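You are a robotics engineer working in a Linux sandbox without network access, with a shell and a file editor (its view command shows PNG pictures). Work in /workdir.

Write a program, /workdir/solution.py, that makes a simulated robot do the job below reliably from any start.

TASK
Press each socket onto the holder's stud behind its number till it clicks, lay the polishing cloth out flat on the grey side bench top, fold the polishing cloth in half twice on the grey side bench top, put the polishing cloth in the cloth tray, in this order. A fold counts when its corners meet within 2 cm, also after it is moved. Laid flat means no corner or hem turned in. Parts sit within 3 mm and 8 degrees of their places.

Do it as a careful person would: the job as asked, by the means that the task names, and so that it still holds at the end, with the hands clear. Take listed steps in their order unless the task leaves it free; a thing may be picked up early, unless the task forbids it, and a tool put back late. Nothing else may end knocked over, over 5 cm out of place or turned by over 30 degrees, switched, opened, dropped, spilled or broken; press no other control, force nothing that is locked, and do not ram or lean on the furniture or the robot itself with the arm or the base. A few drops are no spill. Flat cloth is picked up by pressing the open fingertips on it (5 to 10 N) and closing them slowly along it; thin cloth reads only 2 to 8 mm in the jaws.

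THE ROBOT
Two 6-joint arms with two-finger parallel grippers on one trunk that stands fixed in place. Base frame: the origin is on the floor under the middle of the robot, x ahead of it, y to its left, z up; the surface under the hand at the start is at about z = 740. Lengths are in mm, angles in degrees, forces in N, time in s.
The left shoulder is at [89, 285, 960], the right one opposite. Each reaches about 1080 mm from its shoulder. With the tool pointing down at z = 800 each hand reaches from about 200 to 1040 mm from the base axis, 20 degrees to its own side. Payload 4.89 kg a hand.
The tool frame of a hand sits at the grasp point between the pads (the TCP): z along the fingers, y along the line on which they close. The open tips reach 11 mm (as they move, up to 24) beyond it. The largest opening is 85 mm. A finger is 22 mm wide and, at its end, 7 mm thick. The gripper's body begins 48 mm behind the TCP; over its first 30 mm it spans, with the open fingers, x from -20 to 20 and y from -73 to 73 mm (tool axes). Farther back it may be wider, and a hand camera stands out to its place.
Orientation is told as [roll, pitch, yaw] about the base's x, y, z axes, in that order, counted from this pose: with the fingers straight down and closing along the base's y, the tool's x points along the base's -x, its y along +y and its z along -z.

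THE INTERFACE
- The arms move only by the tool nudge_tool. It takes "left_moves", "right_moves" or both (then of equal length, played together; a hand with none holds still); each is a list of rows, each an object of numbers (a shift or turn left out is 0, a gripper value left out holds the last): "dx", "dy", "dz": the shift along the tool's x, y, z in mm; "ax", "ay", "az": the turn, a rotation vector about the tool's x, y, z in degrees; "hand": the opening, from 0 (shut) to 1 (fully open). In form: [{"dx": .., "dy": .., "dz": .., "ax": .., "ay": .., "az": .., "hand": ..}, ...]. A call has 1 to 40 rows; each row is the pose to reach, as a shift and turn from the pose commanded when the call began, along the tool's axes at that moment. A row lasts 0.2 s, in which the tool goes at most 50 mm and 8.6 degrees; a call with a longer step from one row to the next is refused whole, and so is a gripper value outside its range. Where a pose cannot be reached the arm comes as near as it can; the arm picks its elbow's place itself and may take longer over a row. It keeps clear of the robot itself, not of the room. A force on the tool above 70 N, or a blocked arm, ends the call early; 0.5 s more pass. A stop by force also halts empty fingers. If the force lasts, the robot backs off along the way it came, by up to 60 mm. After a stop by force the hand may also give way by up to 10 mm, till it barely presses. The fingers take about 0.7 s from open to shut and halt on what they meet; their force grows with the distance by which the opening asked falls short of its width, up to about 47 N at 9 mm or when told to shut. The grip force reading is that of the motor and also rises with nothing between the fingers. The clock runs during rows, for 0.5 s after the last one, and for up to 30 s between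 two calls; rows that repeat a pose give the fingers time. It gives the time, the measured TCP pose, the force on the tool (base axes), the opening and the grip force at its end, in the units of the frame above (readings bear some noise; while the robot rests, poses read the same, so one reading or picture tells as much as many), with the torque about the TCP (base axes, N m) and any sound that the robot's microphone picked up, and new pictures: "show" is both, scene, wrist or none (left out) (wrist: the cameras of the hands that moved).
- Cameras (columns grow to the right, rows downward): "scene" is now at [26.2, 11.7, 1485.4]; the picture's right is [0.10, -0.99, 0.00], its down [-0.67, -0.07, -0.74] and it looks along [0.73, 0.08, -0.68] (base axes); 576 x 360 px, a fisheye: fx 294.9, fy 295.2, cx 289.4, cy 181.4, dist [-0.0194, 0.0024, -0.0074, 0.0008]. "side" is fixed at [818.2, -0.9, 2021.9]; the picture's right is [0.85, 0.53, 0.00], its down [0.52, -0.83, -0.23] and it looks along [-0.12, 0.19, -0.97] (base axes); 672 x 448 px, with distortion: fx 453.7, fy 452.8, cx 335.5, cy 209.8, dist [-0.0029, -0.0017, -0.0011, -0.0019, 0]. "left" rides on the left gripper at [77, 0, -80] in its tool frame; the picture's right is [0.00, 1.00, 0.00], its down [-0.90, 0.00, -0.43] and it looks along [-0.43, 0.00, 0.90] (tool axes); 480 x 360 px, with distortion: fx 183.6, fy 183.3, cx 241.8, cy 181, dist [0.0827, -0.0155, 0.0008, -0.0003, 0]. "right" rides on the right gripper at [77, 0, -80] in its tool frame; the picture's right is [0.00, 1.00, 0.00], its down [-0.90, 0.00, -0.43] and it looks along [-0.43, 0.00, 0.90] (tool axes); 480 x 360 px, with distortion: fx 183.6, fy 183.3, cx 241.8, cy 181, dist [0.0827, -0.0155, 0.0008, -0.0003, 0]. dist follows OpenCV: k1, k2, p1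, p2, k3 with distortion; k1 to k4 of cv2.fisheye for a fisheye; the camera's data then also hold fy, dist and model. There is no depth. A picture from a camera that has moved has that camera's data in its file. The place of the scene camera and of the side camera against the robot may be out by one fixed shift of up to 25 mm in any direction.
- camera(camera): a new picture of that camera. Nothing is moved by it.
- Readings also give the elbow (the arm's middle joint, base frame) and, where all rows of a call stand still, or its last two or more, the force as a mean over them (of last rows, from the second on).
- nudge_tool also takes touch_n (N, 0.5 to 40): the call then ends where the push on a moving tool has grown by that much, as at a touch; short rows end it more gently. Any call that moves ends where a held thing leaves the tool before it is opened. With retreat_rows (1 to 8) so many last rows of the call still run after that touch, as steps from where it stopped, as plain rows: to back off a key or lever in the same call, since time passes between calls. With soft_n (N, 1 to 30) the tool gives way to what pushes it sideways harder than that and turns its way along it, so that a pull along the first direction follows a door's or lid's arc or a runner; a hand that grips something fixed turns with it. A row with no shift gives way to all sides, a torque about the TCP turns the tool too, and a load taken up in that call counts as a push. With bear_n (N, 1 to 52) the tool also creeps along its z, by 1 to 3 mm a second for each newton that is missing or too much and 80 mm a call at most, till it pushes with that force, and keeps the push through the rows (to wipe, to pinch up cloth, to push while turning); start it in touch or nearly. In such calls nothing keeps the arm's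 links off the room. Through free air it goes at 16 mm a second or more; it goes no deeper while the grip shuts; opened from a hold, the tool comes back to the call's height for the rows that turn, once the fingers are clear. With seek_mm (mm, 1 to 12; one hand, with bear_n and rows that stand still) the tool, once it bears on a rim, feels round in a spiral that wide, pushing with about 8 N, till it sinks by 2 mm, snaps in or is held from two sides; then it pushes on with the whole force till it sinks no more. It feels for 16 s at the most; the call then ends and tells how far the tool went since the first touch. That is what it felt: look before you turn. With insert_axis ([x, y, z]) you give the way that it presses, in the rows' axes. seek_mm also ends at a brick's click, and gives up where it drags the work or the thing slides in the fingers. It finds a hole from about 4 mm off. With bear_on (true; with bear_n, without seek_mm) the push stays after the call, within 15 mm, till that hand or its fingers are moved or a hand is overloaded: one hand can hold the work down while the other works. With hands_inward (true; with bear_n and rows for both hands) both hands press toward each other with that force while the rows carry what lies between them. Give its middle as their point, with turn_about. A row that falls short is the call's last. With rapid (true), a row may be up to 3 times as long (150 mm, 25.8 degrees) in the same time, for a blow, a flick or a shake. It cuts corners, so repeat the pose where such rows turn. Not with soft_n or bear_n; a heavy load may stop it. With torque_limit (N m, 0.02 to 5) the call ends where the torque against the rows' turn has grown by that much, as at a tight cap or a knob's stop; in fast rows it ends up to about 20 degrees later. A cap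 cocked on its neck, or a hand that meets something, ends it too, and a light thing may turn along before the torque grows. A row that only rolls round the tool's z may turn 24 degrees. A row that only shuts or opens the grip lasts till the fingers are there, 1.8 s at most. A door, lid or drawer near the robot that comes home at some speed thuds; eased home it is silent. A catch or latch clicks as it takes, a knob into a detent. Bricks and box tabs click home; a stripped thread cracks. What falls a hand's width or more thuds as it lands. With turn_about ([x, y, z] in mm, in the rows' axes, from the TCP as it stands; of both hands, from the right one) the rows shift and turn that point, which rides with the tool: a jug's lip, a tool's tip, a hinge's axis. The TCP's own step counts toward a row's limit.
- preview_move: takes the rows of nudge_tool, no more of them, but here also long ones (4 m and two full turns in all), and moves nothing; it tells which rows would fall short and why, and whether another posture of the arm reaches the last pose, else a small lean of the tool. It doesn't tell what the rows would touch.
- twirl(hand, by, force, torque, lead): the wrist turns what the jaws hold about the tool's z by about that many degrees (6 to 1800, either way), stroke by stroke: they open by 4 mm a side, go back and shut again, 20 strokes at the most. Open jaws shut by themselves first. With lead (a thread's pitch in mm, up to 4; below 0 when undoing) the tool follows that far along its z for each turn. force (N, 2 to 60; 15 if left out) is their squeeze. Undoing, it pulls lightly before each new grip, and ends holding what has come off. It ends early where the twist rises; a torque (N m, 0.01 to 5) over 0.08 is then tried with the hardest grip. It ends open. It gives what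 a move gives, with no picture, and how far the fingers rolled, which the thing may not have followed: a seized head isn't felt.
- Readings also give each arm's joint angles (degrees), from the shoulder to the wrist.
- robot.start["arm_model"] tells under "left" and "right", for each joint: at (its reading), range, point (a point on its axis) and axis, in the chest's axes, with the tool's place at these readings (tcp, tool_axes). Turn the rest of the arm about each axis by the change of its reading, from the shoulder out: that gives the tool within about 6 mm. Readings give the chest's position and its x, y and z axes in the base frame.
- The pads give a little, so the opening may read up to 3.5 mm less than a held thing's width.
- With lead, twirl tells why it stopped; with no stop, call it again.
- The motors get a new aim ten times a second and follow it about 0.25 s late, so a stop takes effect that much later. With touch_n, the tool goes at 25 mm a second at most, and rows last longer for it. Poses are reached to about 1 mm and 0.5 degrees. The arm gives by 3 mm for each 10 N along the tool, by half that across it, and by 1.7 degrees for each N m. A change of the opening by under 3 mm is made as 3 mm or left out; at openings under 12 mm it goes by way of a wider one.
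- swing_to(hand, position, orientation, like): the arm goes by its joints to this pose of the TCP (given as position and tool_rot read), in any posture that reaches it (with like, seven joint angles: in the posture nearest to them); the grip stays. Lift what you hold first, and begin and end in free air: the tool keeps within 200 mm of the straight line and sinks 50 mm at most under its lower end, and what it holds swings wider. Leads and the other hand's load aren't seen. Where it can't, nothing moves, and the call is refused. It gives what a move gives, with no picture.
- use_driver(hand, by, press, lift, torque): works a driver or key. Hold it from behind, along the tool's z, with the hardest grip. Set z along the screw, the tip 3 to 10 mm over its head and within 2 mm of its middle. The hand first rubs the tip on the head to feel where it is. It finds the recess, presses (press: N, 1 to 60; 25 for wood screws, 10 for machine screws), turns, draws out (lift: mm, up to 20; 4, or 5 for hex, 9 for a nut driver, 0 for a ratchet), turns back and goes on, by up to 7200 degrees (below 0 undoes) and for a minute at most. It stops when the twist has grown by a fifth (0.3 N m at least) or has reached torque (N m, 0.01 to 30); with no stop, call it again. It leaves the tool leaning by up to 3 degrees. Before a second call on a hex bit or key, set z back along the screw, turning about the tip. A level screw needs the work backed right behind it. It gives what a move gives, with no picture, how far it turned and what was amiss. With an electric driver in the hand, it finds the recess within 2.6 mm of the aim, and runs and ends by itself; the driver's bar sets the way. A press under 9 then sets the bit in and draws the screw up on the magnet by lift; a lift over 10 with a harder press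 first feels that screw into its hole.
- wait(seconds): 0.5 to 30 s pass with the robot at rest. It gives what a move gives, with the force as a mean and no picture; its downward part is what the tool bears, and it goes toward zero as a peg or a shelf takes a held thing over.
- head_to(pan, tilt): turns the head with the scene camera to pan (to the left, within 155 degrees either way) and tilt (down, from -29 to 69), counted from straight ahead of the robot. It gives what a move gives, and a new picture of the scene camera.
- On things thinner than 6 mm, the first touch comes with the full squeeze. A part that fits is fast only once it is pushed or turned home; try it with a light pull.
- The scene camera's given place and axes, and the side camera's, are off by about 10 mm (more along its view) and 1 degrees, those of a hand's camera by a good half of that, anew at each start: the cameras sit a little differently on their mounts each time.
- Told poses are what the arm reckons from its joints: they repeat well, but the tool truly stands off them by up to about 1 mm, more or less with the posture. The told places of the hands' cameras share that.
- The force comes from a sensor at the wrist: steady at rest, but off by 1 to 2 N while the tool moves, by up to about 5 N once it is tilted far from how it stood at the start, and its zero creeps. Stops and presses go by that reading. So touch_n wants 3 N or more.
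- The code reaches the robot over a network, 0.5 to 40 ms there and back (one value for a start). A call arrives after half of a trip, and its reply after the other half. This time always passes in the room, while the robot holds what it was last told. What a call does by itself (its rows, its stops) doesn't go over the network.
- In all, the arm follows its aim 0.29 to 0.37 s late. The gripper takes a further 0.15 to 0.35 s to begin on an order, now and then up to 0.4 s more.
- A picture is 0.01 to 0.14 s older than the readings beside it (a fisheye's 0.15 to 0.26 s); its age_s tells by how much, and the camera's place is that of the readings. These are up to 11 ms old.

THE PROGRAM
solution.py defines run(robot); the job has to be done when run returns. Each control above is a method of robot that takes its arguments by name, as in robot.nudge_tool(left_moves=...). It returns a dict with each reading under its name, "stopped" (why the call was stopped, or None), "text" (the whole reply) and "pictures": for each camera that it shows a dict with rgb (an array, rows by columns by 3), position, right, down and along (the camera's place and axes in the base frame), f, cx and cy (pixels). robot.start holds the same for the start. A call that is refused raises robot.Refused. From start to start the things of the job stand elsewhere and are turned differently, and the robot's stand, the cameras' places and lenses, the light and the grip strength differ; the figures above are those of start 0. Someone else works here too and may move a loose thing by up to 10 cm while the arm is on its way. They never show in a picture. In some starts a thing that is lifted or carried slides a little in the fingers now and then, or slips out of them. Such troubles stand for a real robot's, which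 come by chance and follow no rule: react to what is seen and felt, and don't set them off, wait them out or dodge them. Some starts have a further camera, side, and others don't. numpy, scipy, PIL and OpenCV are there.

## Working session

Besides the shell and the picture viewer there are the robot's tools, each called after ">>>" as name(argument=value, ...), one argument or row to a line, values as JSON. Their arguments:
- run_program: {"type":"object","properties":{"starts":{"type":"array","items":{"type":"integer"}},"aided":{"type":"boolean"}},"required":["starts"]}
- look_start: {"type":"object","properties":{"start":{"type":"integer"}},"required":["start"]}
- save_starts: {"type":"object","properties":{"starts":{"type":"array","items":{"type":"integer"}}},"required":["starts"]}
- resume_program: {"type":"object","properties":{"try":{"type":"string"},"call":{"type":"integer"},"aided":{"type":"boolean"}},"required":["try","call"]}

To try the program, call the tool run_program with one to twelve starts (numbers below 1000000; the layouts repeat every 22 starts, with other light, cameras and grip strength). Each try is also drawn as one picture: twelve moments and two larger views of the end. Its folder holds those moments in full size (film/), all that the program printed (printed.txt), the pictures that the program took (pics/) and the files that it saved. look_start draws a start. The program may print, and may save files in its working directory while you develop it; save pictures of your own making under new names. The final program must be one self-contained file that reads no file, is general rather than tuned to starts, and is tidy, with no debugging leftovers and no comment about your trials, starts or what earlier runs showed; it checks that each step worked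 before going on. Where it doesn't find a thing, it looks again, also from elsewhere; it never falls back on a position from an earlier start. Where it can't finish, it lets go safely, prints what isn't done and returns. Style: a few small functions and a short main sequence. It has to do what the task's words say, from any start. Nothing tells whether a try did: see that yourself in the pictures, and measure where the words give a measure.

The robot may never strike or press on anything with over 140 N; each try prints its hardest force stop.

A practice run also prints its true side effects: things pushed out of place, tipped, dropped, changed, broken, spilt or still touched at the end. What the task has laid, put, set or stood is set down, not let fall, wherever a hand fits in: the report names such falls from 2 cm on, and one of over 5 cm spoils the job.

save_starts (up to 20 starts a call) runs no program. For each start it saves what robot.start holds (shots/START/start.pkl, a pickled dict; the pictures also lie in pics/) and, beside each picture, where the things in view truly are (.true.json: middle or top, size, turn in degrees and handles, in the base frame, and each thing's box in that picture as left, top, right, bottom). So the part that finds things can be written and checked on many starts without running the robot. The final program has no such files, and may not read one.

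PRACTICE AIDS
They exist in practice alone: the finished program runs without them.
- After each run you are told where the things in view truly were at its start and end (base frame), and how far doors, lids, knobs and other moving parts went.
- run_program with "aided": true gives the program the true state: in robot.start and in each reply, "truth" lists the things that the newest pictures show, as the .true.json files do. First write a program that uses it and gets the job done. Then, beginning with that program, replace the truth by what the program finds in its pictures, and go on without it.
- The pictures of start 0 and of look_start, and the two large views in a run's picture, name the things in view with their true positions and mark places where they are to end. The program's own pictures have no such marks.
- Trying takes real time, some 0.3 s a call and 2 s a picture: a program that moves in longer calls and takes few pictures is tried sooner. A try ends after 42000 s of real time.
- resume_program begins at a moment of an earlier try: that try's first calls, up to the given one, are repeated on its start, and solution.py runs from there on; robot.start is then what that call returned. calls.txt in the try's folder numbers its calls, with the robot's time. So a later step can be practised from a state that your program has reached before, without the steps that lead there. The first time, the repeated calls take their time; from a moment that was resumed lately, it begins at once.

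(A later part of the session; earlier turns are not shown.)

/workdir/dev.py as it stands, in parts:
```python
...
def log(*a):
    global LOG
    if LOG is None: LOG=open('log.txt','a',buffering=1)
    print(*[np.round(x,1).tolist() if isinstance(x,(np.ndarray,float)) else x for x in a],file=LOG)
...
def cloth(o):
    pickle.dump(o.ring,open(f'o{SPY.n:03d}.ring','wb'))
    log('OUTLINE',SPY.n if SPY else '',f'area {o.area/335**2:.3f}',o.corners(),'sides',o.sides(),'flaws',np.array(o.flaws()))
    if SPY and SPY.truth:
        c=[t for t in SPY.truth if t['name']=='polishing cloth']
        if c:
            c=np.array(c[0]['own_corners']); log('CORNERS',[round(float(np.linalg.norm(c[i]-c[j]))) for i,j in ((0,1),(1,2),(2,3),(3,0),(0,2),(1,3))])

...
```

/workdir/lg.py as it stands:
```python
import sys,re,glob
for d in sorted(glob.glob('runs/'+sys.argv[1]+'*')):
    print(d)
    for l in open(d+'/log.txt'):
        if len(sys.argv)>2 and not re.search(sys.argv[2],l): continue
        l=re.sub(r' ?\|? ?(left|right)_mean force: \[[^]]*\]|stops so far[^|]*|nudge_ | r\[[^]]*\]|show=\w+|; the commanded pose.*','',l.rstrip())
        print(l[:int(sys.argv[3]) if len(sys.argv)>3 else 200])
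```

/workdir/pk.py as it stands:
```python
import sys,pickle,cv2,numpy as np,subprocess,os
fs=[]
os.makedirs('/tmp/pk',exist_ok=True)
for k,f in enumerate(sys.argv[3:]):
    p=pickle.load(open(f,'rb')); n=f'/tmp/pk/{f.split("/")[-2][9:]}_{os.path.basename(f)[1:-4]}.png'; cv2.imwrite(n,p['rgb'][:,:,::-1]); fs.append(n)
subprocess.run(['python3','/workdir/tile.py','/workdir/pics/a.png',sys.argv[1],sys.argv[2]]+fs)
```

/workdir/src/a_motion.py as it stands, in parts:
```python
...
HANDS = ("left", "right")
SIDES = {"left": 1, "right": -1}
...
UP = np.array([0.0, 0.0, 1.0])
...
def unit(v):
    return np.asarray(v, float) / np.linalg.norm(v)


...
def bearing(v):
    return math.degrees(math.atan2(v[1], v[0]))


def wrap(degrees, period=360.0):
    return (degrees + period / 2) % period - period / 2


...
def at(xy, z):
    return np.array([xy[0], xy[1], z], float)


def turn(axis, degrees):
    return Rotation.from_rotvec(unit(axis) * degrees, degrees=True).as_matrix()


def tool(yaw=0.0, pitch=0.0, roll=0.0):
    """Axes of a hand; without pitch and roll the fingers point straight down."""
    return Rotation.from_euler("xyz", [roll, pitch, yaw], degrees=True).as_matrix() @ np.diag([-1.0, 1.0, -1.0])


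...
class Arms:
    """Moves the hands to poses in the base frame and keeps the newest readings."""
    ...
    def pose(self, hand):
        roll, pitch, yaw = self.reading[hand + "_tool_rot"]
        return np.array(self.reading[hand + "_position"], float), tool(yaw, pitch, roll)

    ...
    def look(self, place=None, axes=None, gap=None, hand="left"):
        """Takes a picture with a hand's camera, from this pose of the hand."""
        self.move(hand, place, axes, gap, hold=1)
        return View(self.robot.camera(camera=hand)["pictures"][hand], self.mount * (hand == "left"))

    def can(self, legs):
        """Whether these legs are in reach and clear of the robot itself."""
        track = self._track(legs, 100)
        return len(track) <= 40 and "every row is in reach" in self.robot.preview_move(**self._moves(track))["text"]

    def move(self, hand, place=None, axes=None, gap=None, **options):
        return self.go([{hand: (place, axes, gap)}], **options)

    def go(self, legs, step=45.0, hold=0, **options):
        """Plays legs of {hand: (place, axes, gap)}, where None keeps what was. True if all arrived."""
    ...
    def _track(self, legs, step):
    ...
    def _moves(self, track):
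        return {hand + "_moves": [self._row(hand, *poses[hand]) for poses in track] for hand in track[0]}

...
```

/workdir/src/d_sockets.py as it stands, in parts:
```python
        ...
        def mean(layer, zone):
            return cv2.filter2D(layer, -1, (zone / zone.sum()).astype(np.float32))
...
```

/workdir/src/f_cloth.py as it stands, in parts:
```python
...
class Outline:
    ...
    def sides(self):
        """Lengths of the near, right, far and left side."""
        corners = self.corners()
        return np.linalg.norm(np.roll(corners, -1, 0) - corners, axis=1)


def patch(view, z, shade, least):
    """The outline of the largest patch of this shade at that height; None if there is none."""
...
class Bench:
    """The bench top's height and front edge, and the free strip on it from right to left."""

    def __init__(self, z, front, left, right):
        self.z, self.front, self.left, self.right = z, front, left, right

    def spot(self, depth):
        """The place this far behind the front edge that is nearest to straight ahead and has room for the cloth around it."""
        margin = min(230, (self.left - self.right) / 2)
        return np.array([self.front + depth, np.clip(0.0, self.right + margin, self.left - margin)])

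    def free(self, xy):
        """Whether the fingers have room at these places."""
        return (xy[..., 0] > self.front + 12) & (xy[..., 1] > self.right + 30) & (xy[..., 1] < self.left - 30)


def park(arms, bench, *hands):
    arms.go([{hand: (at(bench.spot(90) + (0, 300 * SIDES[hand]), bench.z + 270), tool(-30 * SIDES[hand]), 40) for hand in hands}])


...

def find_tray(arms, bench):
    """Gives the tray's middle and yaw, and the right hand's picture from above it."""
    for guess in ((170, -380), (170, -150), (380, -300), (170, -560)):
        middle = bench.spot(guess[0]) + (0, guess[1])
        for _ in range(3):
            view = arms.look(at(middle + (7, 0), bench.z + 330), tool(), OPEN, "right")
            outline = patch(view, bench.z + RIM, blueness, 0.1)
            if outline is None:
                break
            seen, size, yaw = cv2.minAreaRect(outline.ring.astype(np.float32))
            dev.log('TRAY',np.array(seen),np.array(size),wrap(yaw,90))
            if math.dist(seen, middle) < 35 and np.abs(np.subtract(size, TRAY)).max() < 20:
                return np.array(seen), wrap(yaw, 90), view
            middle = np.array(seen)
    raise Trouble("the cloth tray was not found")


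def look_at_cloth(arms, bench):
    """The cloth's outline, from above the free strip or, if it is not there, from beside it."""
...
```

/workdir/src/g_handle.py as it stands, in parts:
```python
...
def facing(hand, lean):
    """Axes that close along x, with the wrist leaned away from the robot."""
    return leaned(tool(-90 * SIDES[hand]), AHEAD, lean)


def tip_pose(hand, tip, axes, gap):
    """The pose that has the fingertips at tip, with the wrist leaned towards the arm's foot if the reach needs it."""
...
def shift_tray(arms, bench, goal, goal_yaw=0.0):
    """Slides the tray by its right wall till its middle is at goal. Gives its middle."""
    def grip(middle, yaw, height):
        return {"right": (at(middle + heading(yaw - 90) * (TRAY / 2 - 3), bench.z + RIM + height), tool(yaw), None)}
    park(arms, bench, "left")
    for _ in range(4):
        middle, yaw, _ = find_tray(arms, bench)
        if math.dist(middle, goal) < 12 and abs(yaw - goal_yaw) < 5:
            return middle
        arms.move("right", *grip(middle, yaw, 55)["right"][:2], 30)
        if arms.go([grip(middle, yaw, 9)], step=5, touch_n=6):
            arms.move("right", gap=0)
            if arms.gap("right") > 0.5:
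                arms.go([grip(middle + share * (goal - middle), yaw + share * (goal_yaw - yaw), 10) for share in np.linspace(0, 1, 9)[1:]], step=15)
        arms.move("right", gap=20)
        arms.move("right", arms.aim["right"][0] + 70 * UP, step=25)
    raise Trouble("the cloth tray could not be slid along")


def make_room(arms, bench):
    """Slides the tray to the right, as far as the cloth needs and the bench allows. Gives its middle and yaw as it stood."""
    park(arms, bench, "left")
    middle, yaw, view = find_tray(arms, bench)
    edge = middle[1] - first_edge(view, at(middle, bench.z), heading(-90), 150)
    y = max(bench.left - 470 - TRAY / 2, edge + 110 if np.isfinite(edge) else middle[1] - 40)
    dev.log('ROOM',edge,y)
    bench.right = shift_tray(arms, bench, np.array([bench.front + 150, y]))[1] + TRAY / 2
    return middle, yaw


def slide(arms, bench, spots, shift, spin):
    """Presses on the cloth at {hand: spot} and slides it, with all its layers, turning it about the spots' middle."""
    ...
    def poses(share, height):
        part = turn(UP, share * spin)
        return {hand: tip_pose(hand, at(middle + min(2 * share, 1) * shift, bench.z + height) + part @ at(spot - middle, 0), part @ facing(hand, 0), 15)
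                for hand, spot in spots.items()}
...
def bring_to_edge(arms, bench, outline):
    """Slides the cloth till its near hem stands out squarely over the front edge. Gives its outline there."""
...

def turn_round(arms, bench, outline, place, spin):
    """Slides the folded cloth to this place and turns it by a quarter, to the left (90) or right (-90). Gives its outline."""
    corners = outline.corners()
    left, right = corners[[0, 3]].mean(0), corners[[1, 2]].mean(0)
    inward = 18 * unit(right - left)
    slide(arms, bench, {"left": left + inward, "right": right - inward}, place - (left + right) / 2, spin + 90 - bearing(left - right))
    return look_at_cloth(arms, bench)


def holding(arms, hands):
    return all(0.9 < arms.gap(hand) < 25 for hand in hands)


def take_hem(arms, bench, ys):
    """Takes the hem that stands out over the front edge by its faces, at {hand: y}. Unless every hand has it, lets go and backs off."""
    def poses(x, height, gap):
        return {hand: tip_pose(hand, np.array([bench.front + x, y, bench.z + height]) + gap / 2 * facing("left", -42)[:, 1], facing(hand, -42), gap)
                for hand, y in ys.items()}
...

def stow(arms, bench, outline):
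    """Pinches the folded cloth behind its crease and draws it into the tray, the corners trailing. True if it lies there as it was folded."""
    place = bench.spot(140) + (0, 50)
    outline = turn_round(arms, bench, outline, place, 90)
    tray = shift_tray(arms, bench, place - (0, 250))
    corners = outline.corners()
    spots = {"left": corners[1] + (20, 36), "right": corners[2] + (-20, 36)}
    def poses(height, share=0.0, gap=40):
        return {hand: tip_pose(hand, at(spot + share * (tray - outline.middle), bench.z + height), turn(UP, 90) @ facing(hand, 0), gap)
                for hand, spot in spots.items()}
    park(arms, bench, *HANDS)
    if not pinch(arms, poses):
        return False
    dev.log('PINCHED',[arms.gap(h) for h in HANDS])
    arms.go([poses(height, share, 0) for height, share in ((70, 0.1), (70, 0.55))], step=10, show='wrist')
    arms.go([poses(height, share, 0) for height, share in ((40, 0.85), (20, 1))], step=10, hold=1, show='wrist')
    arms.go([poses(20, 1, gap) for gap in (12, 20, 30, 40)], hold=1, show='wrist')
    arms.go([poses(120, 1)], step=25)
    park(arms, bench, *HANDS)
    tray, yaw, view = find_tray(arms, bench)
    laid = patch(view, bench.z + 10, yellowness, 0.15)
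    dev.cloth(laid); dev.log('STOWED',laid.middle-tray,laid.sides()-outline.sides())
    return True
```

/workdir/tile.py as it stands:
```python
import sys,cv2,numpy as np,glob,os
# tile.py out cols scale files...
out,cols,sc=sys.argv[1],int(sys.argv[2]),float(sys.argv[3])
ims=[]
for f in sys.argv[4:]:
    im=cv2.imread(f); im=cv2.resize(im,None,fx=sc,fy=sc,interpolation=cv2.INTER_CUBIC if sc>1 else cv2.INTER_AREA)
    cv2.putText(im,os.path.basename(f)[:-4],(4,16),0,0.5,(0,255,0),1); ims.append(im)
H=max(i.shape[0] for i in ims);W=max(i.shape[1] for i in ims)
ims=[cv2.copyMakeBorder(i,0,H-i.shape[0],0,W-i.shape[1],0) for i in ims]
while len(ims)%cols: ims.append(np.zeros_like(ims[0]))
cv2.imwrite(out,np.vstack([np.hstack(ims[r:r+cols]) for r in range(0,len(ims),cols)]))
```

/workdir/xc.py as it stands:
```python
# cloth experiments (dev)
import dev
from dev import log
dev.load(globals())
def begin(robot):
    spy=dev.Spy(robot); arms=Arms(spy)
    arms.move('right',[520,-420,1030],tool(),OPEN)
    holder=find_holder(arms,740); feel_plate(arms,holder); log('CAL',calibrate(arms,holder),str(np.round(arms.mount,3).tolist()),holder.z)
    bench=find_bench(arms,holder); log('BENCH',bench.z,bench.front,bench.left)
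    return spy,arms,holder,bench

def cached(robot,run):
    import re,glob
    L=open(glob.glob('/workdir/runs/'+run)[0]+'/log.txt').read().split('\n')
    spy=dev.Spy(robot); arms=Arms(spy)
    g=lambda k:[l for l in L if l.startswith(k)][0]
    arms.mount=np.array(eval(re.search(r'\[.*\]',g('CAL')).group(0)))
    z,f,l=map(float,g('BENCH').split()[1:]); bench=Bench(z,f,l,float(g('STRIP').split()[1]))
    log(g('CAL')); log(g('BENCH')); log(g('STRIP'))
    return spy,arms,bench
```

```bash
cd /workdir && python lg.py 043 'CLOTH|PINCH|MISS|TRAY|STOW|OUTLINE|CORNERS| stow | pinch |reach|stop' 175; python pk.py 3 1 $(ls runs/043_start14/p*.pkl | tail -n +2 | head -18 | awk 'NR==1||NR>4' | head -12)
```

```text
runs/043_start14
    CLOTH [[769, -80, 742], [779, -78, 743], [779, -78, 750], [766, -79, 741]] 0.26 756.0
OUTLINE 3 area 0.253 [[613.7, 90.5], [611.6, -78.0], [780.8, -81.4], [781.5, 86.9]] sides [168.6, 169.2, 168.2, 167.8] flaws [2.8, 2.9]
CORNERS [10, 7, 16, 3, 13, 13]
#6 slide t=316.5 (35s) L[558.4,68.3,768.3] F[-0.3,0.5,1.1] g14.8/0 R[689.9,50.5,769.4] F[-0.6,-0.2,1.5] g15.2/0 bear_n=5 the left wrist leant on something, up to 73 N | hardes
#7 slide t=317.2 (4s) L[558.3,68.3,768.5] F[-0.3,0.8,0.9] g14.8/0 R[690.0,50.3,769.8] F[-0.4,0.2,1.1] g15.2/0 left hand out of reach, approached as far as the arm can: row 1 (
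#8 park t=321.7 (17s) R[569.1,-290.5,1009.7] F[0.4,0.1,-0.3] g40.5/0 the right forearm leant on something, up to 6 N | hardest press of base, trunk or arm so far: 69 N | 
#9 look t=324.4 (5s) L[616.5,9.4,1120.5] F[-0.2,0.5,0.3] g85.1/0 hardest press of base, trunk or arm so far: 69 N | 
    CLOTH [[714, 121, 742], [714, 131, 744], [714, 130, 750], [713, 118, 741]] 0.26 757.0
OUTLINE 10 area 0.254 [[549.5, 151.8], [528.7, -13.8], [697.5, -38.9], [715.1, 130.7]] sides [166.9, 170.7, 170.5, 167.0] flaws [2.4, 2.8]
CORNERS [10, 6, 15, 3, 12, 13]
#11 park t=327.0 (2s) L[570.1,309.3,1011.0] F[0.6,0.0,0.4] g40.1/0 hardest press of base, trunk or arm so far: 69 N | 
#12 look t=328.7 (1s) R[657.1,-370.3,1070.3] F[-0.1,0.3,0.1] g85.1/0 hardest press of base, trunk or arm so far: 69 N | 
TRAY [648.0, -341.2] [239.0, 239.3] -2.2
#14 shift_tray t=330.7 (2s) R[643.5,-455.8,830.4] F[-0.1,-0.1,-0.2] g30.0/0 hardest press of base, trunk or arm so far: 69 N | 
#15 shift_tray t=333.4 (2s) R[643.2,-455.7,784.2] F[-0.1,-0.2,-0.1] g30.0/0 touch_n=6 hardest press of base, trunk or arm so far: 69 N | 
#16 shift_tray t=334.7 (2s) R[643.1,-455.7,784.1] F[-0.2,0.2,0.3] g2.9/43 hardest press of base, trunk or arm so far: 69 N | 
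#17 shift_tray t=338.6 (6s) R[619.7,-305.1,784.8] F[0.0,-0.8,-0.3] g2.9/43 hardest press of base, trunk or arm so far: 69 N | 
#18 shift_tray t=339.8 (1s) R[619.8,-305.1,784.9] F[-0.1,-0.4,-0.2] g19.9/0 hardest press of base, trunk or arm so far: 69 N | 
#19 shift_tray t=341.1 (1s) R[619.2,-305.0,854.7] F[-0.1,-0.4,-0.6] g19.9/0 hardest press of base, trunk or arm so far: 69 N | 
#20 look t=343.2 (2s) R[656.6,-370.7,1069.8] F[0.2,-0.3,0.1] g85.1/0 hardest press of base, trunk or arm so far: 69 N | 
TRAY [621.4, -189.5] [243.0, 238.4] -0.4
#22 look t=345.2 (1s) R[628.3,-189.3,1070.5] F[0.3,-0.6,-0.3] g85.1/0 hardest press of base, trunk or arm so far: 69 N | 
TRAY [620.6, -190.0] [238.9, 238.3] -0.4
#24 park t=346.8 (2s) L[570.1,309.4,1010.9] F[0.1,0.3,0.1] g40.1/0 R[569.5,-290.2,1010.3] F[0.2,-0.3,-0.1] g40.1/0 hardest press of base, trunk or arm so far: 69 N | 
#25 pinch t=351.3 (4s) L[549.1,28.7,885.3] F[0.1,0.3,0.3] g40.1/0 R[677.6,-2.6,882.3] F[0.7,-0.4,-0.4] g40.1/0 left hand out of reach, approached as far as the arm can: row 19
#26 pinch t=352.6 (2s) L[549.0,28.6,873.6] F[0.0,0.2,0.7] g40.1/0 R[677.4,-2.4,867.6] F[0.4,-0.5,0.3] g40.1/0 touch_n=8 left hand out of reach, approached as far as the arm ca
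#27 pinch t=354.5 (2s) L[549.1,28.6,856.7] F[0.0,0.6,0.4] g40.1/0 R[677.5,-2.6,847.9] F[0.6,0.1,0.0] g40.1/0 bear_n=8 hardest press of base, trunk or arm so far: 69 N | 
#28 pinch t=357.0 (2s) L[549.1,28.8,847.1] F[0.3,0.3,0.5] g5.5/0 R[677.3,-2.7,836.3] F[0.4,-0.1,0.2] g4.4/0 bear_n=8 hardest press of base, trunk or arm so far: 69 N | 
#29 pinch t=358.9 (2s) L[549.0,28.6,871.9] F[-0.1,0.2,-0.5] g0.0/38 R[677.3,-2.8,861.3] F[0.3,-0.1,-0.3] g0.0/38 hardest press of base, trunk or arm so far: 69 N | 
MISSED [0.0, 0.0]
#30 pinch t=361.2 (2s) L[549.0,28.1,920.1] F[0.0,0.3,-0.1] g40.1/0 R[677.5,-2.5,904.5] F[-0.1,0.1,-0.1] g40.1/0 right hand out of reach, approached as far as the arm can: row 
#31 park t=363.2 (2s) L[569.4,309.7,1011.6] F[-0.2,0.6,0.0] g40.1/0 hardest press of base, trunk or arm so far: 69 N | 
#32 look t=365.2 (1s) R[675.1,-36.9,920.1] F[0.6,0.3,-0.1] g85.1/0 right hand out of reach, approached as far as the arm can: row 3 (row 3: joint 6 at its end (1 is at the sho
TRAY [625.0, -189.0] [245.0, 238.2] -0.4
#34 look t=366.2 (1s) R[675.2,-36.0,921.3] F[0.7,0.3,0.1] g85.1/0 right hand out of reach, approached as far as the arm can: row 1 (row 1: joint 6 at its end (1 is at the shou
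TRAY [625.6, -188.9] [245.0, 238.0] -0.0
#36 shift_tray t=367.8 (1s) R[674.3,-36.0,920.2] F[0.4,0.1,-0.7] g30.0/0 right hand out of reach, approached as far as the arm can: row 1 (row 1: joint 6 at its end (1 is at t
#37 shift_tray t=368.7 (1s) R[674.3,-36.0,920.2] F[0.3,-0.1,-0.4] g30.0/0 touch_n=6 right hand out of reach, approached as far as the arm can: row 1 (row 1: joint 6 at its end
#38 shift_tray t=370.0 (1s) R[674.3,-35.9,920.3] F[0.0,0.0,-0.6] g19.9/0 hardest press of base, trunk or arm so far: 69 N | 
#39 shift_tray t=371.3 (1s) R[673.3,-36.0,989.6] F[-0.3,-0.2,0.1] g19.9/0 hardest press of base, trunk or arm so far: 69 N | 
#40 look t=372.9 (1s) R[673.4,-35.9,989.8] F[-0.2,0.0,-0.8] g85.1/0 right hand out of reach, approached as far as the arm can: row 1 (row 1: joint 6 at its end (1 is at the sh
TRAY [625.9, -188.4] [242.7, 237.2] -0.1
#42 look t=373.9 (1s) R[673.3,-35.8,990.9] F[-0.1,-0.1,-0.7] g85.1/0 right hand out of reach, approached as far as the arm can: row 1 (row 1: joint 6 at its end (1 is at the s
TRAY [626.0, -188.6] [242.8, 237.1] -0.1
#44 shift_tray t=375.7 (1s) R[672.2,-35.9,989.9] F[0.0,-0.2,-0.3] g30.4/0 right hand out of reach, approached as far as the arm can: row 1 (row 1: joint 6 at its end (1 is at 
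#45 shift_tray t=376.6 (1s) R[672.2,-35.9,989.9] F[0.1,-0.2,-0.1] g30.4/0 touch_n=6 right hand out of reach, approached as far as the arm can: row 1 (row 1: joint 6 at its end
#46 shift_tray t=377.9 (1s) R[672.2,-35.8,989.3] F[0.3,-0.3,-0.4] g20.3/0 hardest press of base, trunk or arm so far: 69 N | 
#47 shift_tray t=379.2 (1s) R[671.5,-35.8,1059.3] F[0.3,-0.3,-0.5] g20.3/0 hardest press of base, trunk or arm so far: 69 N | 
#48 look t=380.8 (1s) R[671.5,-35.7,1059.2] F[0.3,0.1,-0.2] g84.7/0 right hand out of reach, approached as far as the arm can: row 1 (row 1: joint 6 at its end (1 is at the sh
TRAY [626.7, -187.5] [237.0, 241.0] 0.0
#50 look t=381.8 (1s) R[670.3,-35.3,1059.1] F[0.2,-0.6,-0.6] g84.7/0 right hand out of reach, approached as far as the arm can: row 1 (row 1: joint 6 at its end (1 is at the s
TRAY [626.5, -187.8] [241.0, 237.0] -0.0
#52 shift_tray t=383.4 (1s) R[670.6,-35.5,1058.5] F[0.0,-0.5,-0.4] g30.4/0 right hand out of reach, approached as far as the arm can: row 1 (row 1: joint 6 at its end (1 is at
#53 shift_tray t=384.3 (1s) R[669.5,-35.2,1058.3] F[0.1,-0.1,-0.1] g30.4/0 touch_n=6 right hand out of reach, approached as far as the arm can: row 1 (row 1: joint 6 at its en
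#54 shift_tray t=385.6 (1s) R[669.5,-35.2,1058.3] F[0.1,-0.3,-0.3] g20.3/0 hardest press of base, trunk or arm so far: 69 N | 
#55 shift_tray t=386.9 (1s) R[669.3,-35.5,1128.0] F[0.3,-0.3,-0.3] g20.3/0 hardest press of base, trunk or arm so far: 69 N | 
#56 look t=388.4 (1s) R[669.3,-35.5,1128.0] F[-0.1,0.2,-0.5] g85.1/0 right hand out of reach, approached as far as the arm can: row 1 (row 1: joint 6 at its end (1 is at the s
TRAY [626.9, -187.5] [240.0, 236.0] -0.0
#58 look t=389.4 (1s) R[668.6,-35.3,1127.8] F[0.6,-0.4,-0.5] g85.1/0 right hand out of reach, approached as far as the arm can: row 1 (row 1: joint 6 at its end (1 is at the s
TRAY [627.3, -187.3] [239.7, 237.1] -0.4
#60 shift_tray t=391.1 (1s) R[668.6,-34.9,1126.7] F[0.9,-0.2,-0.4] g29.6/0 right hand out of reach, approached as far as the arm can: row 1 (row 1: joint 6 at its end (1 is at
#61 shift_tray t=391.9 (1s) R[667.6,-34.7,1125.7] F[0.7,-0.3,-0.1] g29.6/0 touch_n=6 right hand out of reach, approached as far as the arm can: row 1 (row 1: joint 6 at its en
#62 shift_tray t=393.2 (1s) R[667.6,-34.7,1125.8] F[0.7,-0.5,-0.1] g19.6/0 hardest press of base, trunk or arm so far: 69 N | 
#63 shift_tray t=394.5 (1s) R[666.7,-34.7,1194.9] F[0.3,-0.4,-0.3] g19.6/0 hardest press of base, trunk or arm so far: 69 N | 
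```

View /workdir/pics/a.png

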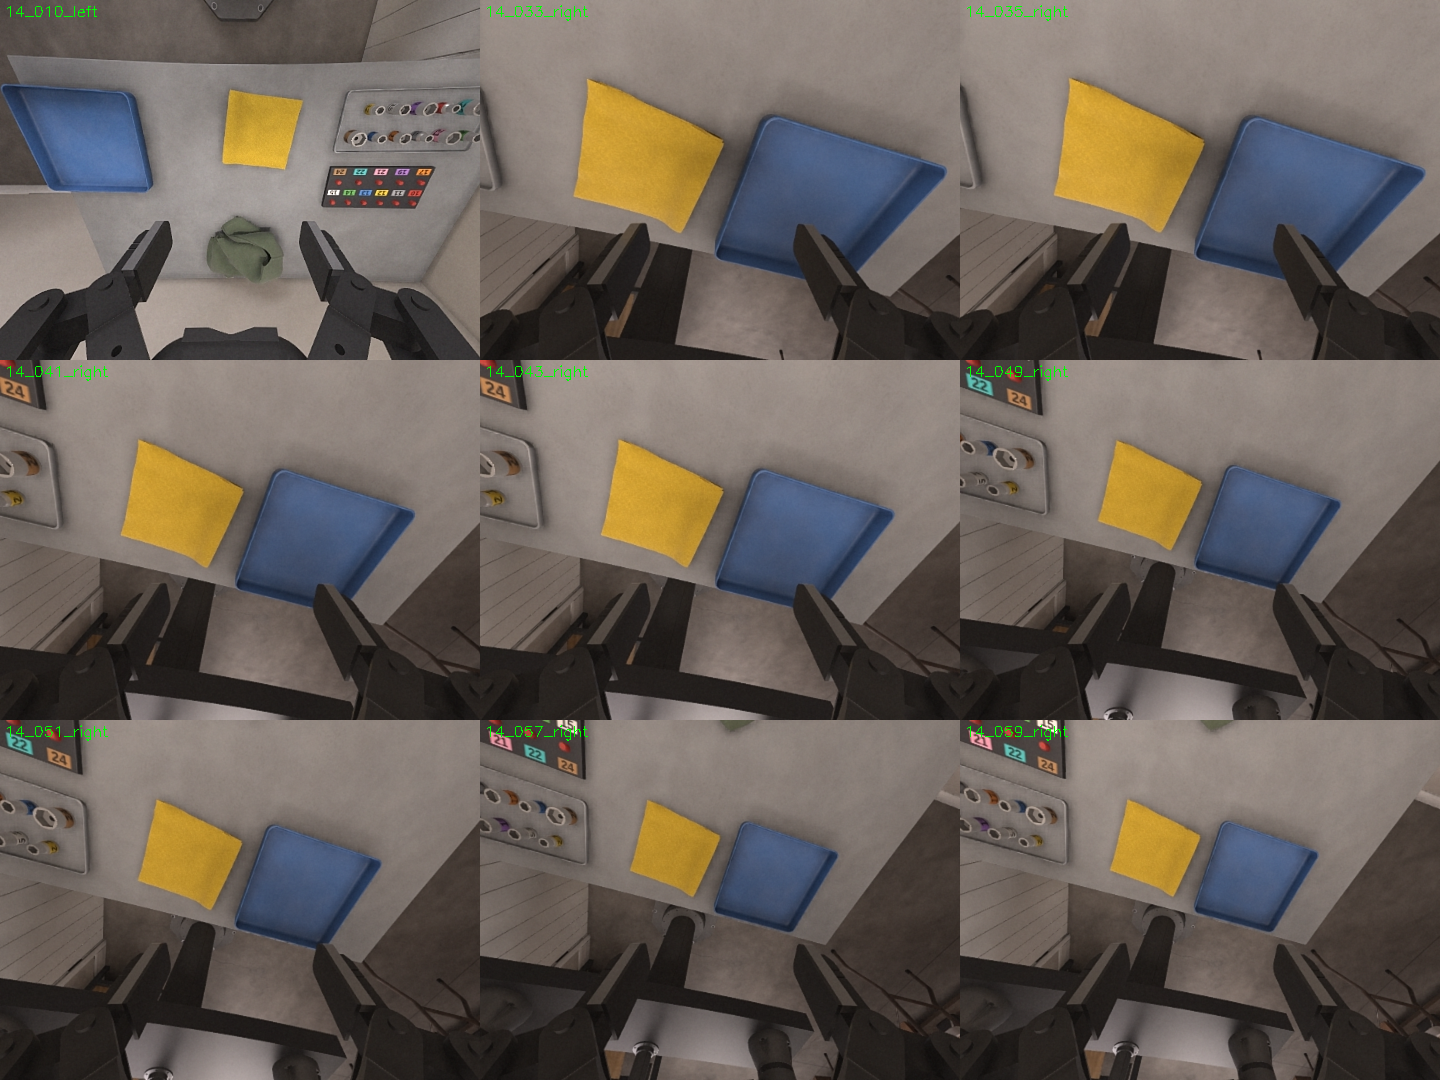

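```bash
cd /workdir && grep -E '^#(6|7|25) ' runs/043_start14/log.txt | cut -c1-520; python - <<'EOF'
p='src/a_motion.py'; s=open(p).read()
s=s.replace('''        self.move(hand, place, axes, gap, hold=1)
        return View''','''        if place is not None:
            self.travel({hand: (place, axes, gap)})
        return View''')
s=s.replace('''    def can(self, legs):''','''    def travel(self, poses):
        """Goes through free air to {hand: (place, axes, gap)}; where the straight way is barred, by the joints."""
        if self.go([poses], hold=1):
            return
        for hand, (place, axes, gap) in poses.items():
            if not self.move(hand, place, axes, gap, hold=1):
                self.move(hand, self.aim[hand][0] + max(place[2] - self.aim[hand][0][2], 0) * UP)
                angles = Rotation.from_matrix(axes @ tool()).as_euler("xyz", degrees=True)
                self.reading = self.robot.swing_to(hand=hand, position=place.tolist(), orientation=angles.tolist(),
                                                   like=list(self.robot.start[hand + "_joint angles"]))
                self.aim[hand] = self.pose(hand)

    def can(self, legs):''')
open(p,'w').write(s)
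p='src/f_cloth.py'; s=open(p).read()
s=s.replace('''    arms.go([{hand: (at(bench.spot(90) + (0, 300 * SIDES[hand]), bench.z + 270), tool(-30 * SIDES[hand]), 40) for hand in hands}])''','''    arms.travel({hand: (at(bench.spot(90) + (0, 300 * SIDES[hand]), bench.z + 270), tool(-30 * SIDES[hand]), 40) for hand in hands})''')
s=s.replace('''def find_tray(arms, bench):
    """Gives the tray's middle and yaw, and the right hand's picture from above it."""
    for guess in ((170, -380), (170, -150), (380, -300), (170, -560)):
        middle = bench.spot(guess[0]) + (0, guess[1])''','''def find_tray(arms, bench):
    """Gives the tray's middle and yaw, and the right hand's picture from above it."""
    for middle in (bench.tray, *(bench.spot(depth) + (0, y) for depth, y in ((170, -120), (380, -300), (170, -520)))):''')
s=s.replace('''                return np.array(seen), wrap(yaw, 90), view''','''                bench.tray = np.array(seen)
                return bench.tray, wrap(yaw, 90), view''')
s=s.replace('''"""The bench top's height and front edge, and the free strip on it from right to left."""''','''"""The bench top's height and front edge, the free strip on it from right to left, and where to look for the tray first."""''')
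s=s.replace('''z, front, left, right
''','''z, front, left, right
        self.tray = np.array([front + 170, right - 120])
''')
open(p,'w').write(s)
p='src/g_handle.py'; s=open(p).read()
s=s.replace('''np.linspace(0, 1, 9)[1:]], step=15)
''','''np.linspace(0, 1, 9)[1:]], step=15)
                bench.tray = goal
''')
a=s.index("def turn_round"); b=s.index("def holding")
s=s[:a]+'''def slide_folded(arms, bench, outline, depth, yaw):
    """Slides the folded cloth till its middle is that far behind the front edge and its crease has that yaw. Gives its outline."""
    corners = outline.corners()
    left, right = corners[[0, 3]].mean(0), corners[[1, 2]].mean(0)
    inward = 18 * unit(right - left)
    slide(arms, bench, {"left": left + inward, "right": right - inward}, bench.spot(depth) - (left + right) / 2, yaw - bearing(left - right))
    return look_at_cloth(arms, bench)


'''+s[b:]
s=s.replace('''    place = bench.spot(140) + (0, 50)
    outline = turn_round(arms, bench, outline, place, 90)
    tray = shift_tray(arms, bench, place - (0, 250))
    corners = outline.corners()
    spots = {"left": corners[1] + (20, 36), "right": corners[2] + (-20, 36)}
''','''    outline = slide_folded(arms, bench, outline, 318, 90)
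    tray = shift_tray(arms, bench, outline.middle - (232, 0))
    spots = {hand: corner + (36, -17 * SIDES[hand]) for hand, corner in zip(HANDS, outline.corners())}
''').replace("turn(UP, 90) @ facing(hand, 0), gap)","facing(hand, 0), gap)")
open(p,'w').write(s)
EOF
grep -n "arms.look(" src/*.py | cut -c1-170; grep -n "class Bench" -A6 src/f_cloth.py
```

```text
#6 nudge_ slide t=316.5 (35s) L[558.4,68.3,768.3] r[0,0,-1] F[-0.3,0.5,1.1] g14.8/0 R[689.9,50.5,769.4] r[0,0,178] F[-0.6,-0.2,1.5] g15.2/0 bear_n=5 the left wrist leant on something, up to 73 N | hardest press of base, trunk or arm so far: 69 N | stops so far: 1 | stopped in row 35 (left hand): the arm was blocked (hand on the other arm); the commanded pose is now the measured one
#7 nudge_ slide t=317.2 (4s) L[558.3,68.3,768.5] r[0,0,-1] F[-0.3,0.8,0.9] g14.8/0 R[690.0,50.3,769.8] r[0,0,178] F[-0.4,0.2,1.1] g15.2/0 left hand out of reach, approached as far as the arm can: row 1 (row 1: the arm would meet the other arm; short by 18.0 mm and 0.0 degrees) | right hand out of reach, approached as far as the arm can: row 1 (row 1: the arm would meet the other arm; short by 22.0 mm and 1.0 degrees) | the left wrist leant on something, up to 7 N | hardest press of base, trunk or arm so far: 69 N |
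#25 nudge_ pinch t=351.3 (4s) L[549.1,28.7,885.3] r[0,0,-1] F[0.1,0.3,0.3] g40.1/0 R[677.6,-2.6,882.3] r[0,0,-180] F[0.7,-0.4,-0.4] g40.1/0 left hand out of reach, approached as far as the arm can: row 19 (row 19: the arm would meet the other arm; short by 7.0 mm and 1.0 degrees) | hardest press of base, trunk or arm so far: 69 N | stops so far: 2
src/c_holder.py:105:        pairs = holder.match(arms.look(at(spot, z + height), tool(), OPEN), 9)
src/c_holder.py:116:        view = arms.look(at(holder.pose[:2] + (x, y), holder.z + height), axes, OPEN)
src/d_sockets.py:122:            views = [arms.look(at(holder.off_wall(spot), holder.z + 95), LEANED, 60) for spot in spots]
src/e_fit.py:89:    views = [arms.look(top + offset + (shift, 0, 59), axes, 2 * foot_radius(number) + 12) for shift in (-70, 0)]
src/e_fit.py:198:    view = arms.look(at(holder.off_wall(middle[:2] + (0, -45)), holder.z + 60), LEANED, OPEN)
src/f_cloth.py:123:        view = arms.look(at(start, z + 380), tool(), OPEN)
src/f_cloth.py:135:            view = arms.look(at(middle + (7, 0), bench.z + 330), tool(), OPEN, "right")
src/f_cloth.py:152:        view = arms.look(at(bench.spot(137) + (0, shift), bench.z + 380), tool(0, 0, -lean), OPEN)
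src/g_handle.py:145:    far = far_corners(arms.look(), bench, placed.moved(np.zeros(2), (start - bench.front, 0)))
97:class Bench:
98-    """The bench top's height and front edge, the free strip on it from right to left, and where to look for the tray first."""
99-
100-    def __init__(self, z, front, left, right):
101-        self.z, self.front, self.left, self.right = z, front, left, right
102-        self.tray = np.array([front + 170, right - 120])
103-
```

>>> resume_program(
  try="042_start14",
  call=137,
  aided=true,
)

```text
start 14: the program ran to its end; ended at 391 s after 42 calls; force stops 0; side effects: none; picture: runs/044_start14/film.png
truly, at the start (base frame, mm): ten millimetre socket middle [570.0, 449.0, 763.0], turned -90.0 degrees; eleven millimetre socket middle [630.0, 425.0, 763.0], turned -53.0 degrees; twelve millimetre socket middle [570.0, 304.0, 763.0], turned -16.0 degrees; thirteen millimetre socket middle [630.0, 328.0, 763.0], turned 21.0 degrees; fourteen millimetre socket middle [630.0, 522.0, 763.0], turned 58.0 degrees; fifteen millimetre socket middle [570.0, 352.0, 763.0], turned 95.0 degrees; seventeen millimetre socket middle [630.0, 376.0, 763.0], turned 132.0 degrees; nineteen millimetre socket middle [570.0, 401.0, 763.0], turned 169.0 degrees; twenty-one millimetre socket middle [630.0, 473.0, 763.0], turned -154.0 degrees; twenty-two millimetre socket middle [570.0, 498.0, 763.0], turned -117.0 degrees; twenty-four millimetre socket middle [630.0, 279.0, 763.0], turned -80.0 degrees; polishing cloth middle [700.0, 8.0, 760.0], its own corners [[709.0, 138.0, 741.0], [690.0, 18.0, 741.0], [642.0, -115.0, 741.0], [689.0, -96.0, 752.0]], 20% lying open; grey side bench top top [813.0, 95.0, 740.0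], turned -90.0 degrees; cloth tray inside top [652.0, -291.0, 744.0], turned -91.0 degrees; draining pan middle [600.0, 400.0, 746.0], turned -90.0 degrees; socket holder middle [770.0, 375.0, 751.0], turned -90.0 degrees
truly, at the end (base frame, mm): ten millimetre socket middle [570.0, 449.0, 763.0], turned -90.0 degrees; eleven millimetre socket middle [630.0, 425.0, 763.0], turned -53.0 degrees; twelve millimetre socket middle [570.0, 304.0, 763.0], turned -16.0 degrees; thirteen millimetre socket middle [630.0, 328.0, 763.0], turned 21.0 degrees; fourteen millimetre socket middle [630.0, 522.0, 763.0], turned 58.0 degrees; fifteen millimetre socket middle [570.0, 352.0, 763.0], turned 95.0 degrees; seventeen millimetre socket middle [630.0, 376.0, 763.0], turned 132.0 degrees; nineteen millimetre socket middle [570.0, 401.0, 763.0], turned 169.0 degrees; twenty-one millimetre socket middle [630.0, 473.0, 763.0], turned -154.0 degrees; twenty-two millimetre socket middle [570.0, 498.0, 763.0], turned -117.0 degrees; twenty-four millimetre socket middle [630.0, 279.0, 763.0], turned -80.0 degrees; polishing cloth middle [800.0, 77.0, 745.0], its own corners [[794.0, -33.0, 743.0], [801.0, -38.0, 743.0], [764.0, -35.0, 743.0], [792.0, -30.0, 741.0]], 27% lying open; grey side bench top top [813.0, 95.0, 740.0], turned -90.0 degrees; cloth tray inside top [657.0, -289.0, 744.0], turned -75.0 degrees; cloth tray middle [657.0, -289.0, 757.0], turned -75.0 degrees
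```

```bash
cd /workdir && python lg.py 044 'CLOTH|PINCH|MISS|TRAY|STOW|OUTLINE|CORNERS| stow | pinch |reach|stop|leant' 150; python pk.py 3 1 $(ls runs/044_start14/p*.pkl | awk 'NR>3' | head -9)
```

```text
runs/044_start14
    CLOTH [[769, -80, 742], [779, -78, 743], [779, -78, 750], [766, -79, 741]] 0.26 756.0
OUTLINE 3 area 0.253 [[613.9, 90.3], [611.9, -78.1], [781.3, -81.5], [781.5, 87.0]] sides [168.4, 169.4, 168.5, 167.7] flaws [2.9, 2.9]
CORNERS [10, 7, 16, 3, 13, 13]
    CLOTH [[868, -74, 742], [877, -72, 743], [877, -72, 750], [865, -73, 741]] 0.27 756.0
OUTLINE 10 area 0.257 [[713.8, 96.2], [711.1, -72.4], [883.2, -75.3], [886.2, 92.3]] sides [168.6, 172.2, 167.7, 172.4] flaws [3.4, 3.7]
CORNERS [9, 7, 15, 3, 12, 12]
TRAY [647.9, -341.5] [239.1, 239.2] -2.0
    CLOTH [[792, -33, 742], [799, -38, 743], [799, -38, 749], [791, -30, 741]] 0.26 757.0
TRAY [566.2, 9.6] [240.0, 239.0] -0.0
#23 pinch t=348.2 (3s) L[750.3,79.5,805.6] F[-0.2,-0.1,0.6] g40.1/0 R[747.7,-55.9,805.2] F[0.4,-0.5,-0.1] g40.1/0
#24 pinch t=350.5 (7s) L[750.3,79.3,767.1] F[-0.6,0.8,4.1] g40.1/1 R[747.9,-56.0,765.1] F[0.6,-0.1,-0.3] g40.1/0 touch_n=8
#25 pinch t=352.4 (17s) L[750.4,79.3,766.6] F[-1.1,1.1,7.9] g40.1/1 R[747.9,-55.8,762.1] F[-1.8,-1.7,9.1] g40.5/2 bear_n=8
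#26 pinch t=359.5 (61s) L[750.6,79.0,768.1] F[0.2,0.9,9.3] g5.1/0 R[747.8,-56.2,764.0] F[1.1,-0.5,6.5] g5.5/0 bear_n=8
#27 pinch t=361.8 (16s) L[750.1,78.8,788.9] F[0.1,0.5,-0.2] g2.1/48 R[747.6,-56.1,785.7] F[0.2,0.0,-0.2] g0.0/31
MISSED [2.1, 0.0]
#28 pinch t=364.4 (9s) L[749.6,78.7,878.3] F[0.1,0.1,0.1] g40.1/0 R[747.1,-56.3,875.3] F[0.1,-0.2,-0.9] g40.1/0
    CLOTH [[794, -33, 743], [801, -38, 743], [764, -35, 743], [792, -30, 741]] 0.27 764.0
TRAY [565.5, 9.4] [239.0, 239.3] -0.3
TRAY [653.5, -290.2] [238.4, 239.0] 14.6
OUTLINE 42 area 0.259 [[699.5, 84.9], [777.6, -51.2], [925.9, 64.1], [811.6, 202.0]] sides [157.0, 187.8, 179.2, 162.1] flaws [7.3, 18.0]
CORNERS [9, 37, 29, 4, 30, 12]
```

View /workdir/pics/a.png

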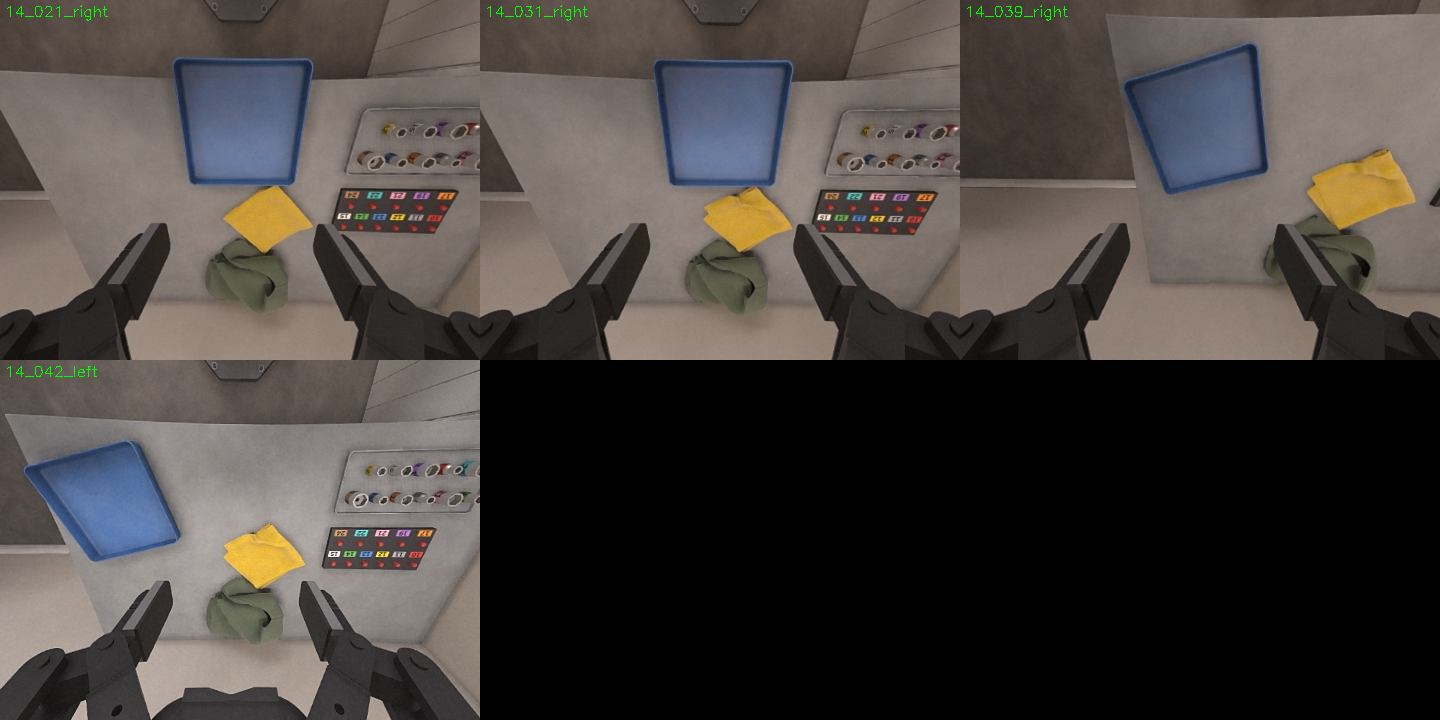

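```bash
cd /workdir && python - <<'EOF'
p='src/g_handle.py'; s=open(p).read()
a=s.index("def slide_folded"); b=s.index("def holding")
s=s[:a]+'''def turn_round(arms, bench, outline):
    """Turns the once folded cloth by a quarter, so that one of its ends faces the robot. Gives its outline."""
    corners = outline.corners()
    left, right = corners[[0, 3]].mean(0), corners[[1, 2]].mean(0)
    inward = 22 * unit(right - left)
    slide(arms, bench, {"left": left + inward, "right": right - inward}, bench.spot(190) - (left + right) / 2, -bearing(left - right))
    return look_at_cloth(arms, bench)


'''+s[b:]
s=s.replace("np.array([bench.front + 150, y])","np.array([bench.front + 110, y])")
a=s.index("def stow")
s=s[:a]+'''def stow(arms, bench, outline):
    """Takes the folded cloth by its crease and draws it over the tray's near wall, the corners trailing. True if it lies there as it was folded."""
    tray = shift_tray(arms, bench, bench.tray)
    ys = bring_to_edge(arms, bench, outline).corners()[:2, 1] + (-16, 16)
    def poses(middle, height, lean, gap=0.0):
        return {hand: tip_pose(hand, at(middle + (0, y - ys.mean()), bench.z + height), facing(hand, lean), gap) for hand, y in zip(HANDS, ys)}
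    if not take_hem(arms, bench, dict(zip(HANDS, ys))):
        return False
    edge = np.array([bench.front, ys.mean()])
    arms.go([poses(edge + (x, 0), height, lean) for x, height, lean in ((-10, 25, -42), (10, 110, -25), (40, 205, 0))], step=16, show='wrist')
    arms.go([poses(tray - (160, 0), height, 0) for height in (205, 110)], step=25, hold=2, show='wrist')
    arms.go([poses(tray + (x, 0), height, 0) for x, height in ((-100, 105), (0, 70), (72, 22))], step=12, hold=1, show='wrist')
    kept = holding(arms, HANDS)
    arms.go([poses(tray + (72, 0), 24, 0, 24)], hold=1)
    arms.go([poses(tray + (80, 0), 130, 0, 24)], step=15)
    park(arms, bench, *HANDS)
    tray, yaw, view = find_tray(arms, bench)
    laid = patch(view, bench.z + 10, yellowness, 0.15)
    dev.cloth(laid); dev.log('STOWED',laid.middle-tray,laid.sides()-outline.sides(),kept)
    return True
'''
open(p,'w').write(s)
EOF
cat > solution.py <<'EOF'
import sys; sys.path.insert(0,'/workdir')
from xc import *
def run(robot):
    arms=Arms(robot)
    arms.go([{h:([450,230*SIDES[h],940],facing(h,0),60) for h in HANDS}])
    for bx,by in ((763,45),(763,95),(813,45),(813,95),(813,145),(863,45),(863,95),(863,145),(913,145)):
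        front=bx-334; left=by+153; out=[]
        for dy in (0,60,120):
            tray=np.array([front+110,left-583+dy]); edge=np.array([front,left-230.])
            def poses(middle, height, lean, gap=0.0):
                return {hand: tip_pose(hand, at(middle + (0, y), 740 + height), facing(hand, lean), gap) for hand, y in zip(HANDS, (67,-67))}
            legs=[poses(edge+(40,0),205,0)]+[poses(tray - (160, 0), height, 0) for height in (205, 110)]+[poses(tray + (x, 0), height, 0) for x, height in ((-100, 105), (0, 70), (72, 22))]
            t=robot.preview_move(**arms._moves(arms._track(legs,60)))['text']
            out.append(('ok' if 'every row is in reach' in t else re.sub(r'\s+',' ',t)[:130],round(math.degrees(math.acos(-legs[-1]['left'][1][2,2])))))
        log(bx,by,out)
EOF
```

```text
(no output)
```

>>> run_program(
  starts=[19],
  aided=true,
)

```text
start 19: the program ran to its end; ended at 3 s after 28 calls; force stops 0; side effects: none; picture: runs/045_start19/film.png
truly, at the start (base frame, mm): ten millimetre socket middle [520.0, 449.0, 763.0], turned -90.0 degrees; eleven millimetre socket middle [580.0, 425.0, 763.0], turned -53.0 degrees; twelve millimetre socket middle [520.0, 304.0, 763.0], turned -16.0 degrees; thirteen millimetre socket middle [580.0, 328.0, 763.0], turned 21.0 degrees; fourteen millimetre socket middle [580.0, 522.0, 763.0], turned 58.0 degrees; fifteen millimetre socket middle [520.0, 352.0, 763.0], turned 95.0 degrees; seventeen millimetre socket middle [580.0, 376.0, 763.0], turned 132.0 degrees; nineteen millimetre socket middle [520.0, 401.0, 763.0], turned 169.0 degrees; twenty-one millimetre socket middle [580.0, 473.0, 763.0], turned -154.0 degrees; twenty-two millimetre socket middle [520.0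, 498.0, 763.0], turned -117.0 degrees; twenty-four millimetre socket middle [580.0, 279.0, 763.0], turned -80.0 degrees; polishing cloth middle [650.0, 8.0, 760.0], its own corners [[659.0, 138.0, 741.0], [640.0, 18.0, 741.0], [592.0, -115.0, 741.0], [639.0, -96.0, 752.0]], 20% lying open; grey side bench top top [763.0, 95.0, 740.0], turned -90.0 degrees; cloth tray inside top [611.0, -277.0, 744.0], turned -68.0 degrees; cloth tray middle [611.0, -277.0, 757.0], turned -68.0 degrees; draining pan middle [550.0, 400.0, 746.0], turned -90.0 degrees
truly, at the end (base frame, mm): ten millimetre socket middle [520.0, 449.0, 763.0], turned -90.0 degrees; eleven millimetre socket middle [580.0, 425.0, 763.0], turned -53.0 degrees; twelve millimetre socket middle [520.0, 304.0, 763.0], turned -16.0 degrees; thirteen millimetre socket middle [580.0, 328.0, 763.0], turned 21.0 degrees; fourteen millimetre socket middle [580.0, 522.0, 763.0], turned 58.0 degrees; fifteen millimetre socket middle [520.0, 352.0, 763.0], turned 95.0 degrees; seventeen millimetre socket middle [580.0, 376.0, 763.0], turned 132.0 degrees; nineteen millimetre socket middle [520.0, 401.0, 763.0], turned 169.0 degrees; twenty-one millimetre socket middle [580.0, 473.0, 763.0], turned -154.0 degrees; twenty-two millimetre socket middle [520.0, 498.0, 763.0], turned -117.0 degrees; twenty-four millimetre socket middle [580.0, 279.0, 763.0], turned -80.0 degrees; polishing cloth middle [650.0, 8.0, 760.0], its own corners [[659.0, 138.0, 741.0], [640.0, 18.0, 741.0], [592.0, -115.0, 741.0], [639.0, -96.0, 752.0]], 20% lying open; grey side bench top top [763.0, 95.0, 740.0], turned -90.0 degrees; cloth tray inside top [611.0, -277.0, 744.0], turned -68.0 degrees; cloth tray middle [611.0, -277.0, 757.0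], turned -68.0 degrees; draining pan middle [550.0, 400.0, 746.0], turned -90.0 degrees
```

```bash
cd /workdir && cat runs/045_start19/log.txt
```

```text
763 45 [('ok', 2), ('ok', 0), ('ok', 0)]
763 95 [('ok', 0), ('ok', 0), ('ok', 0)]
813 45 [('ok', 10), ('ok', 0), ('ok', 0)]
813 95 [('ok', 2), ('ok', 0), ('ok', 0)]
813 145 [('ok', 0), ('ok', 0), ('ok', 0)]
863 45 [('ok', 18), ('ok', 6), ('ok', 0)]
863 95 [('ok', 8), ('ok', 0), ('ok', 0)]
863 145 [('ok', 0), ('ok', 0), ('ok', 0)]
913 145 [('ok', 8), ('ok', 0), ('ok', 0)]
```

```bash
cd /workdir && sed -i 's|tray = shift_tray(arms, bench, bench.tray)|tray = shift_tray(arms, bench, bench.spot(110) - (0, 255))|' src/g_handle.py && cat > solution.py <<'EOF'
import sys; sys.path.insert(0,'/workdir')
from xc import *
def run(robot):
    spy,arms,bench=cached(robot,'039_start14'); arms.halt_on_loss=False
    o=look_at_cloth(arms,bench)
    log('DONE',stow(arms,bench,o))
    shift_tray(arms,bench,np.array([652,-291.]),15)
    look_at_cloth(arms,bench)
EOF
```

```text
(no output)
```

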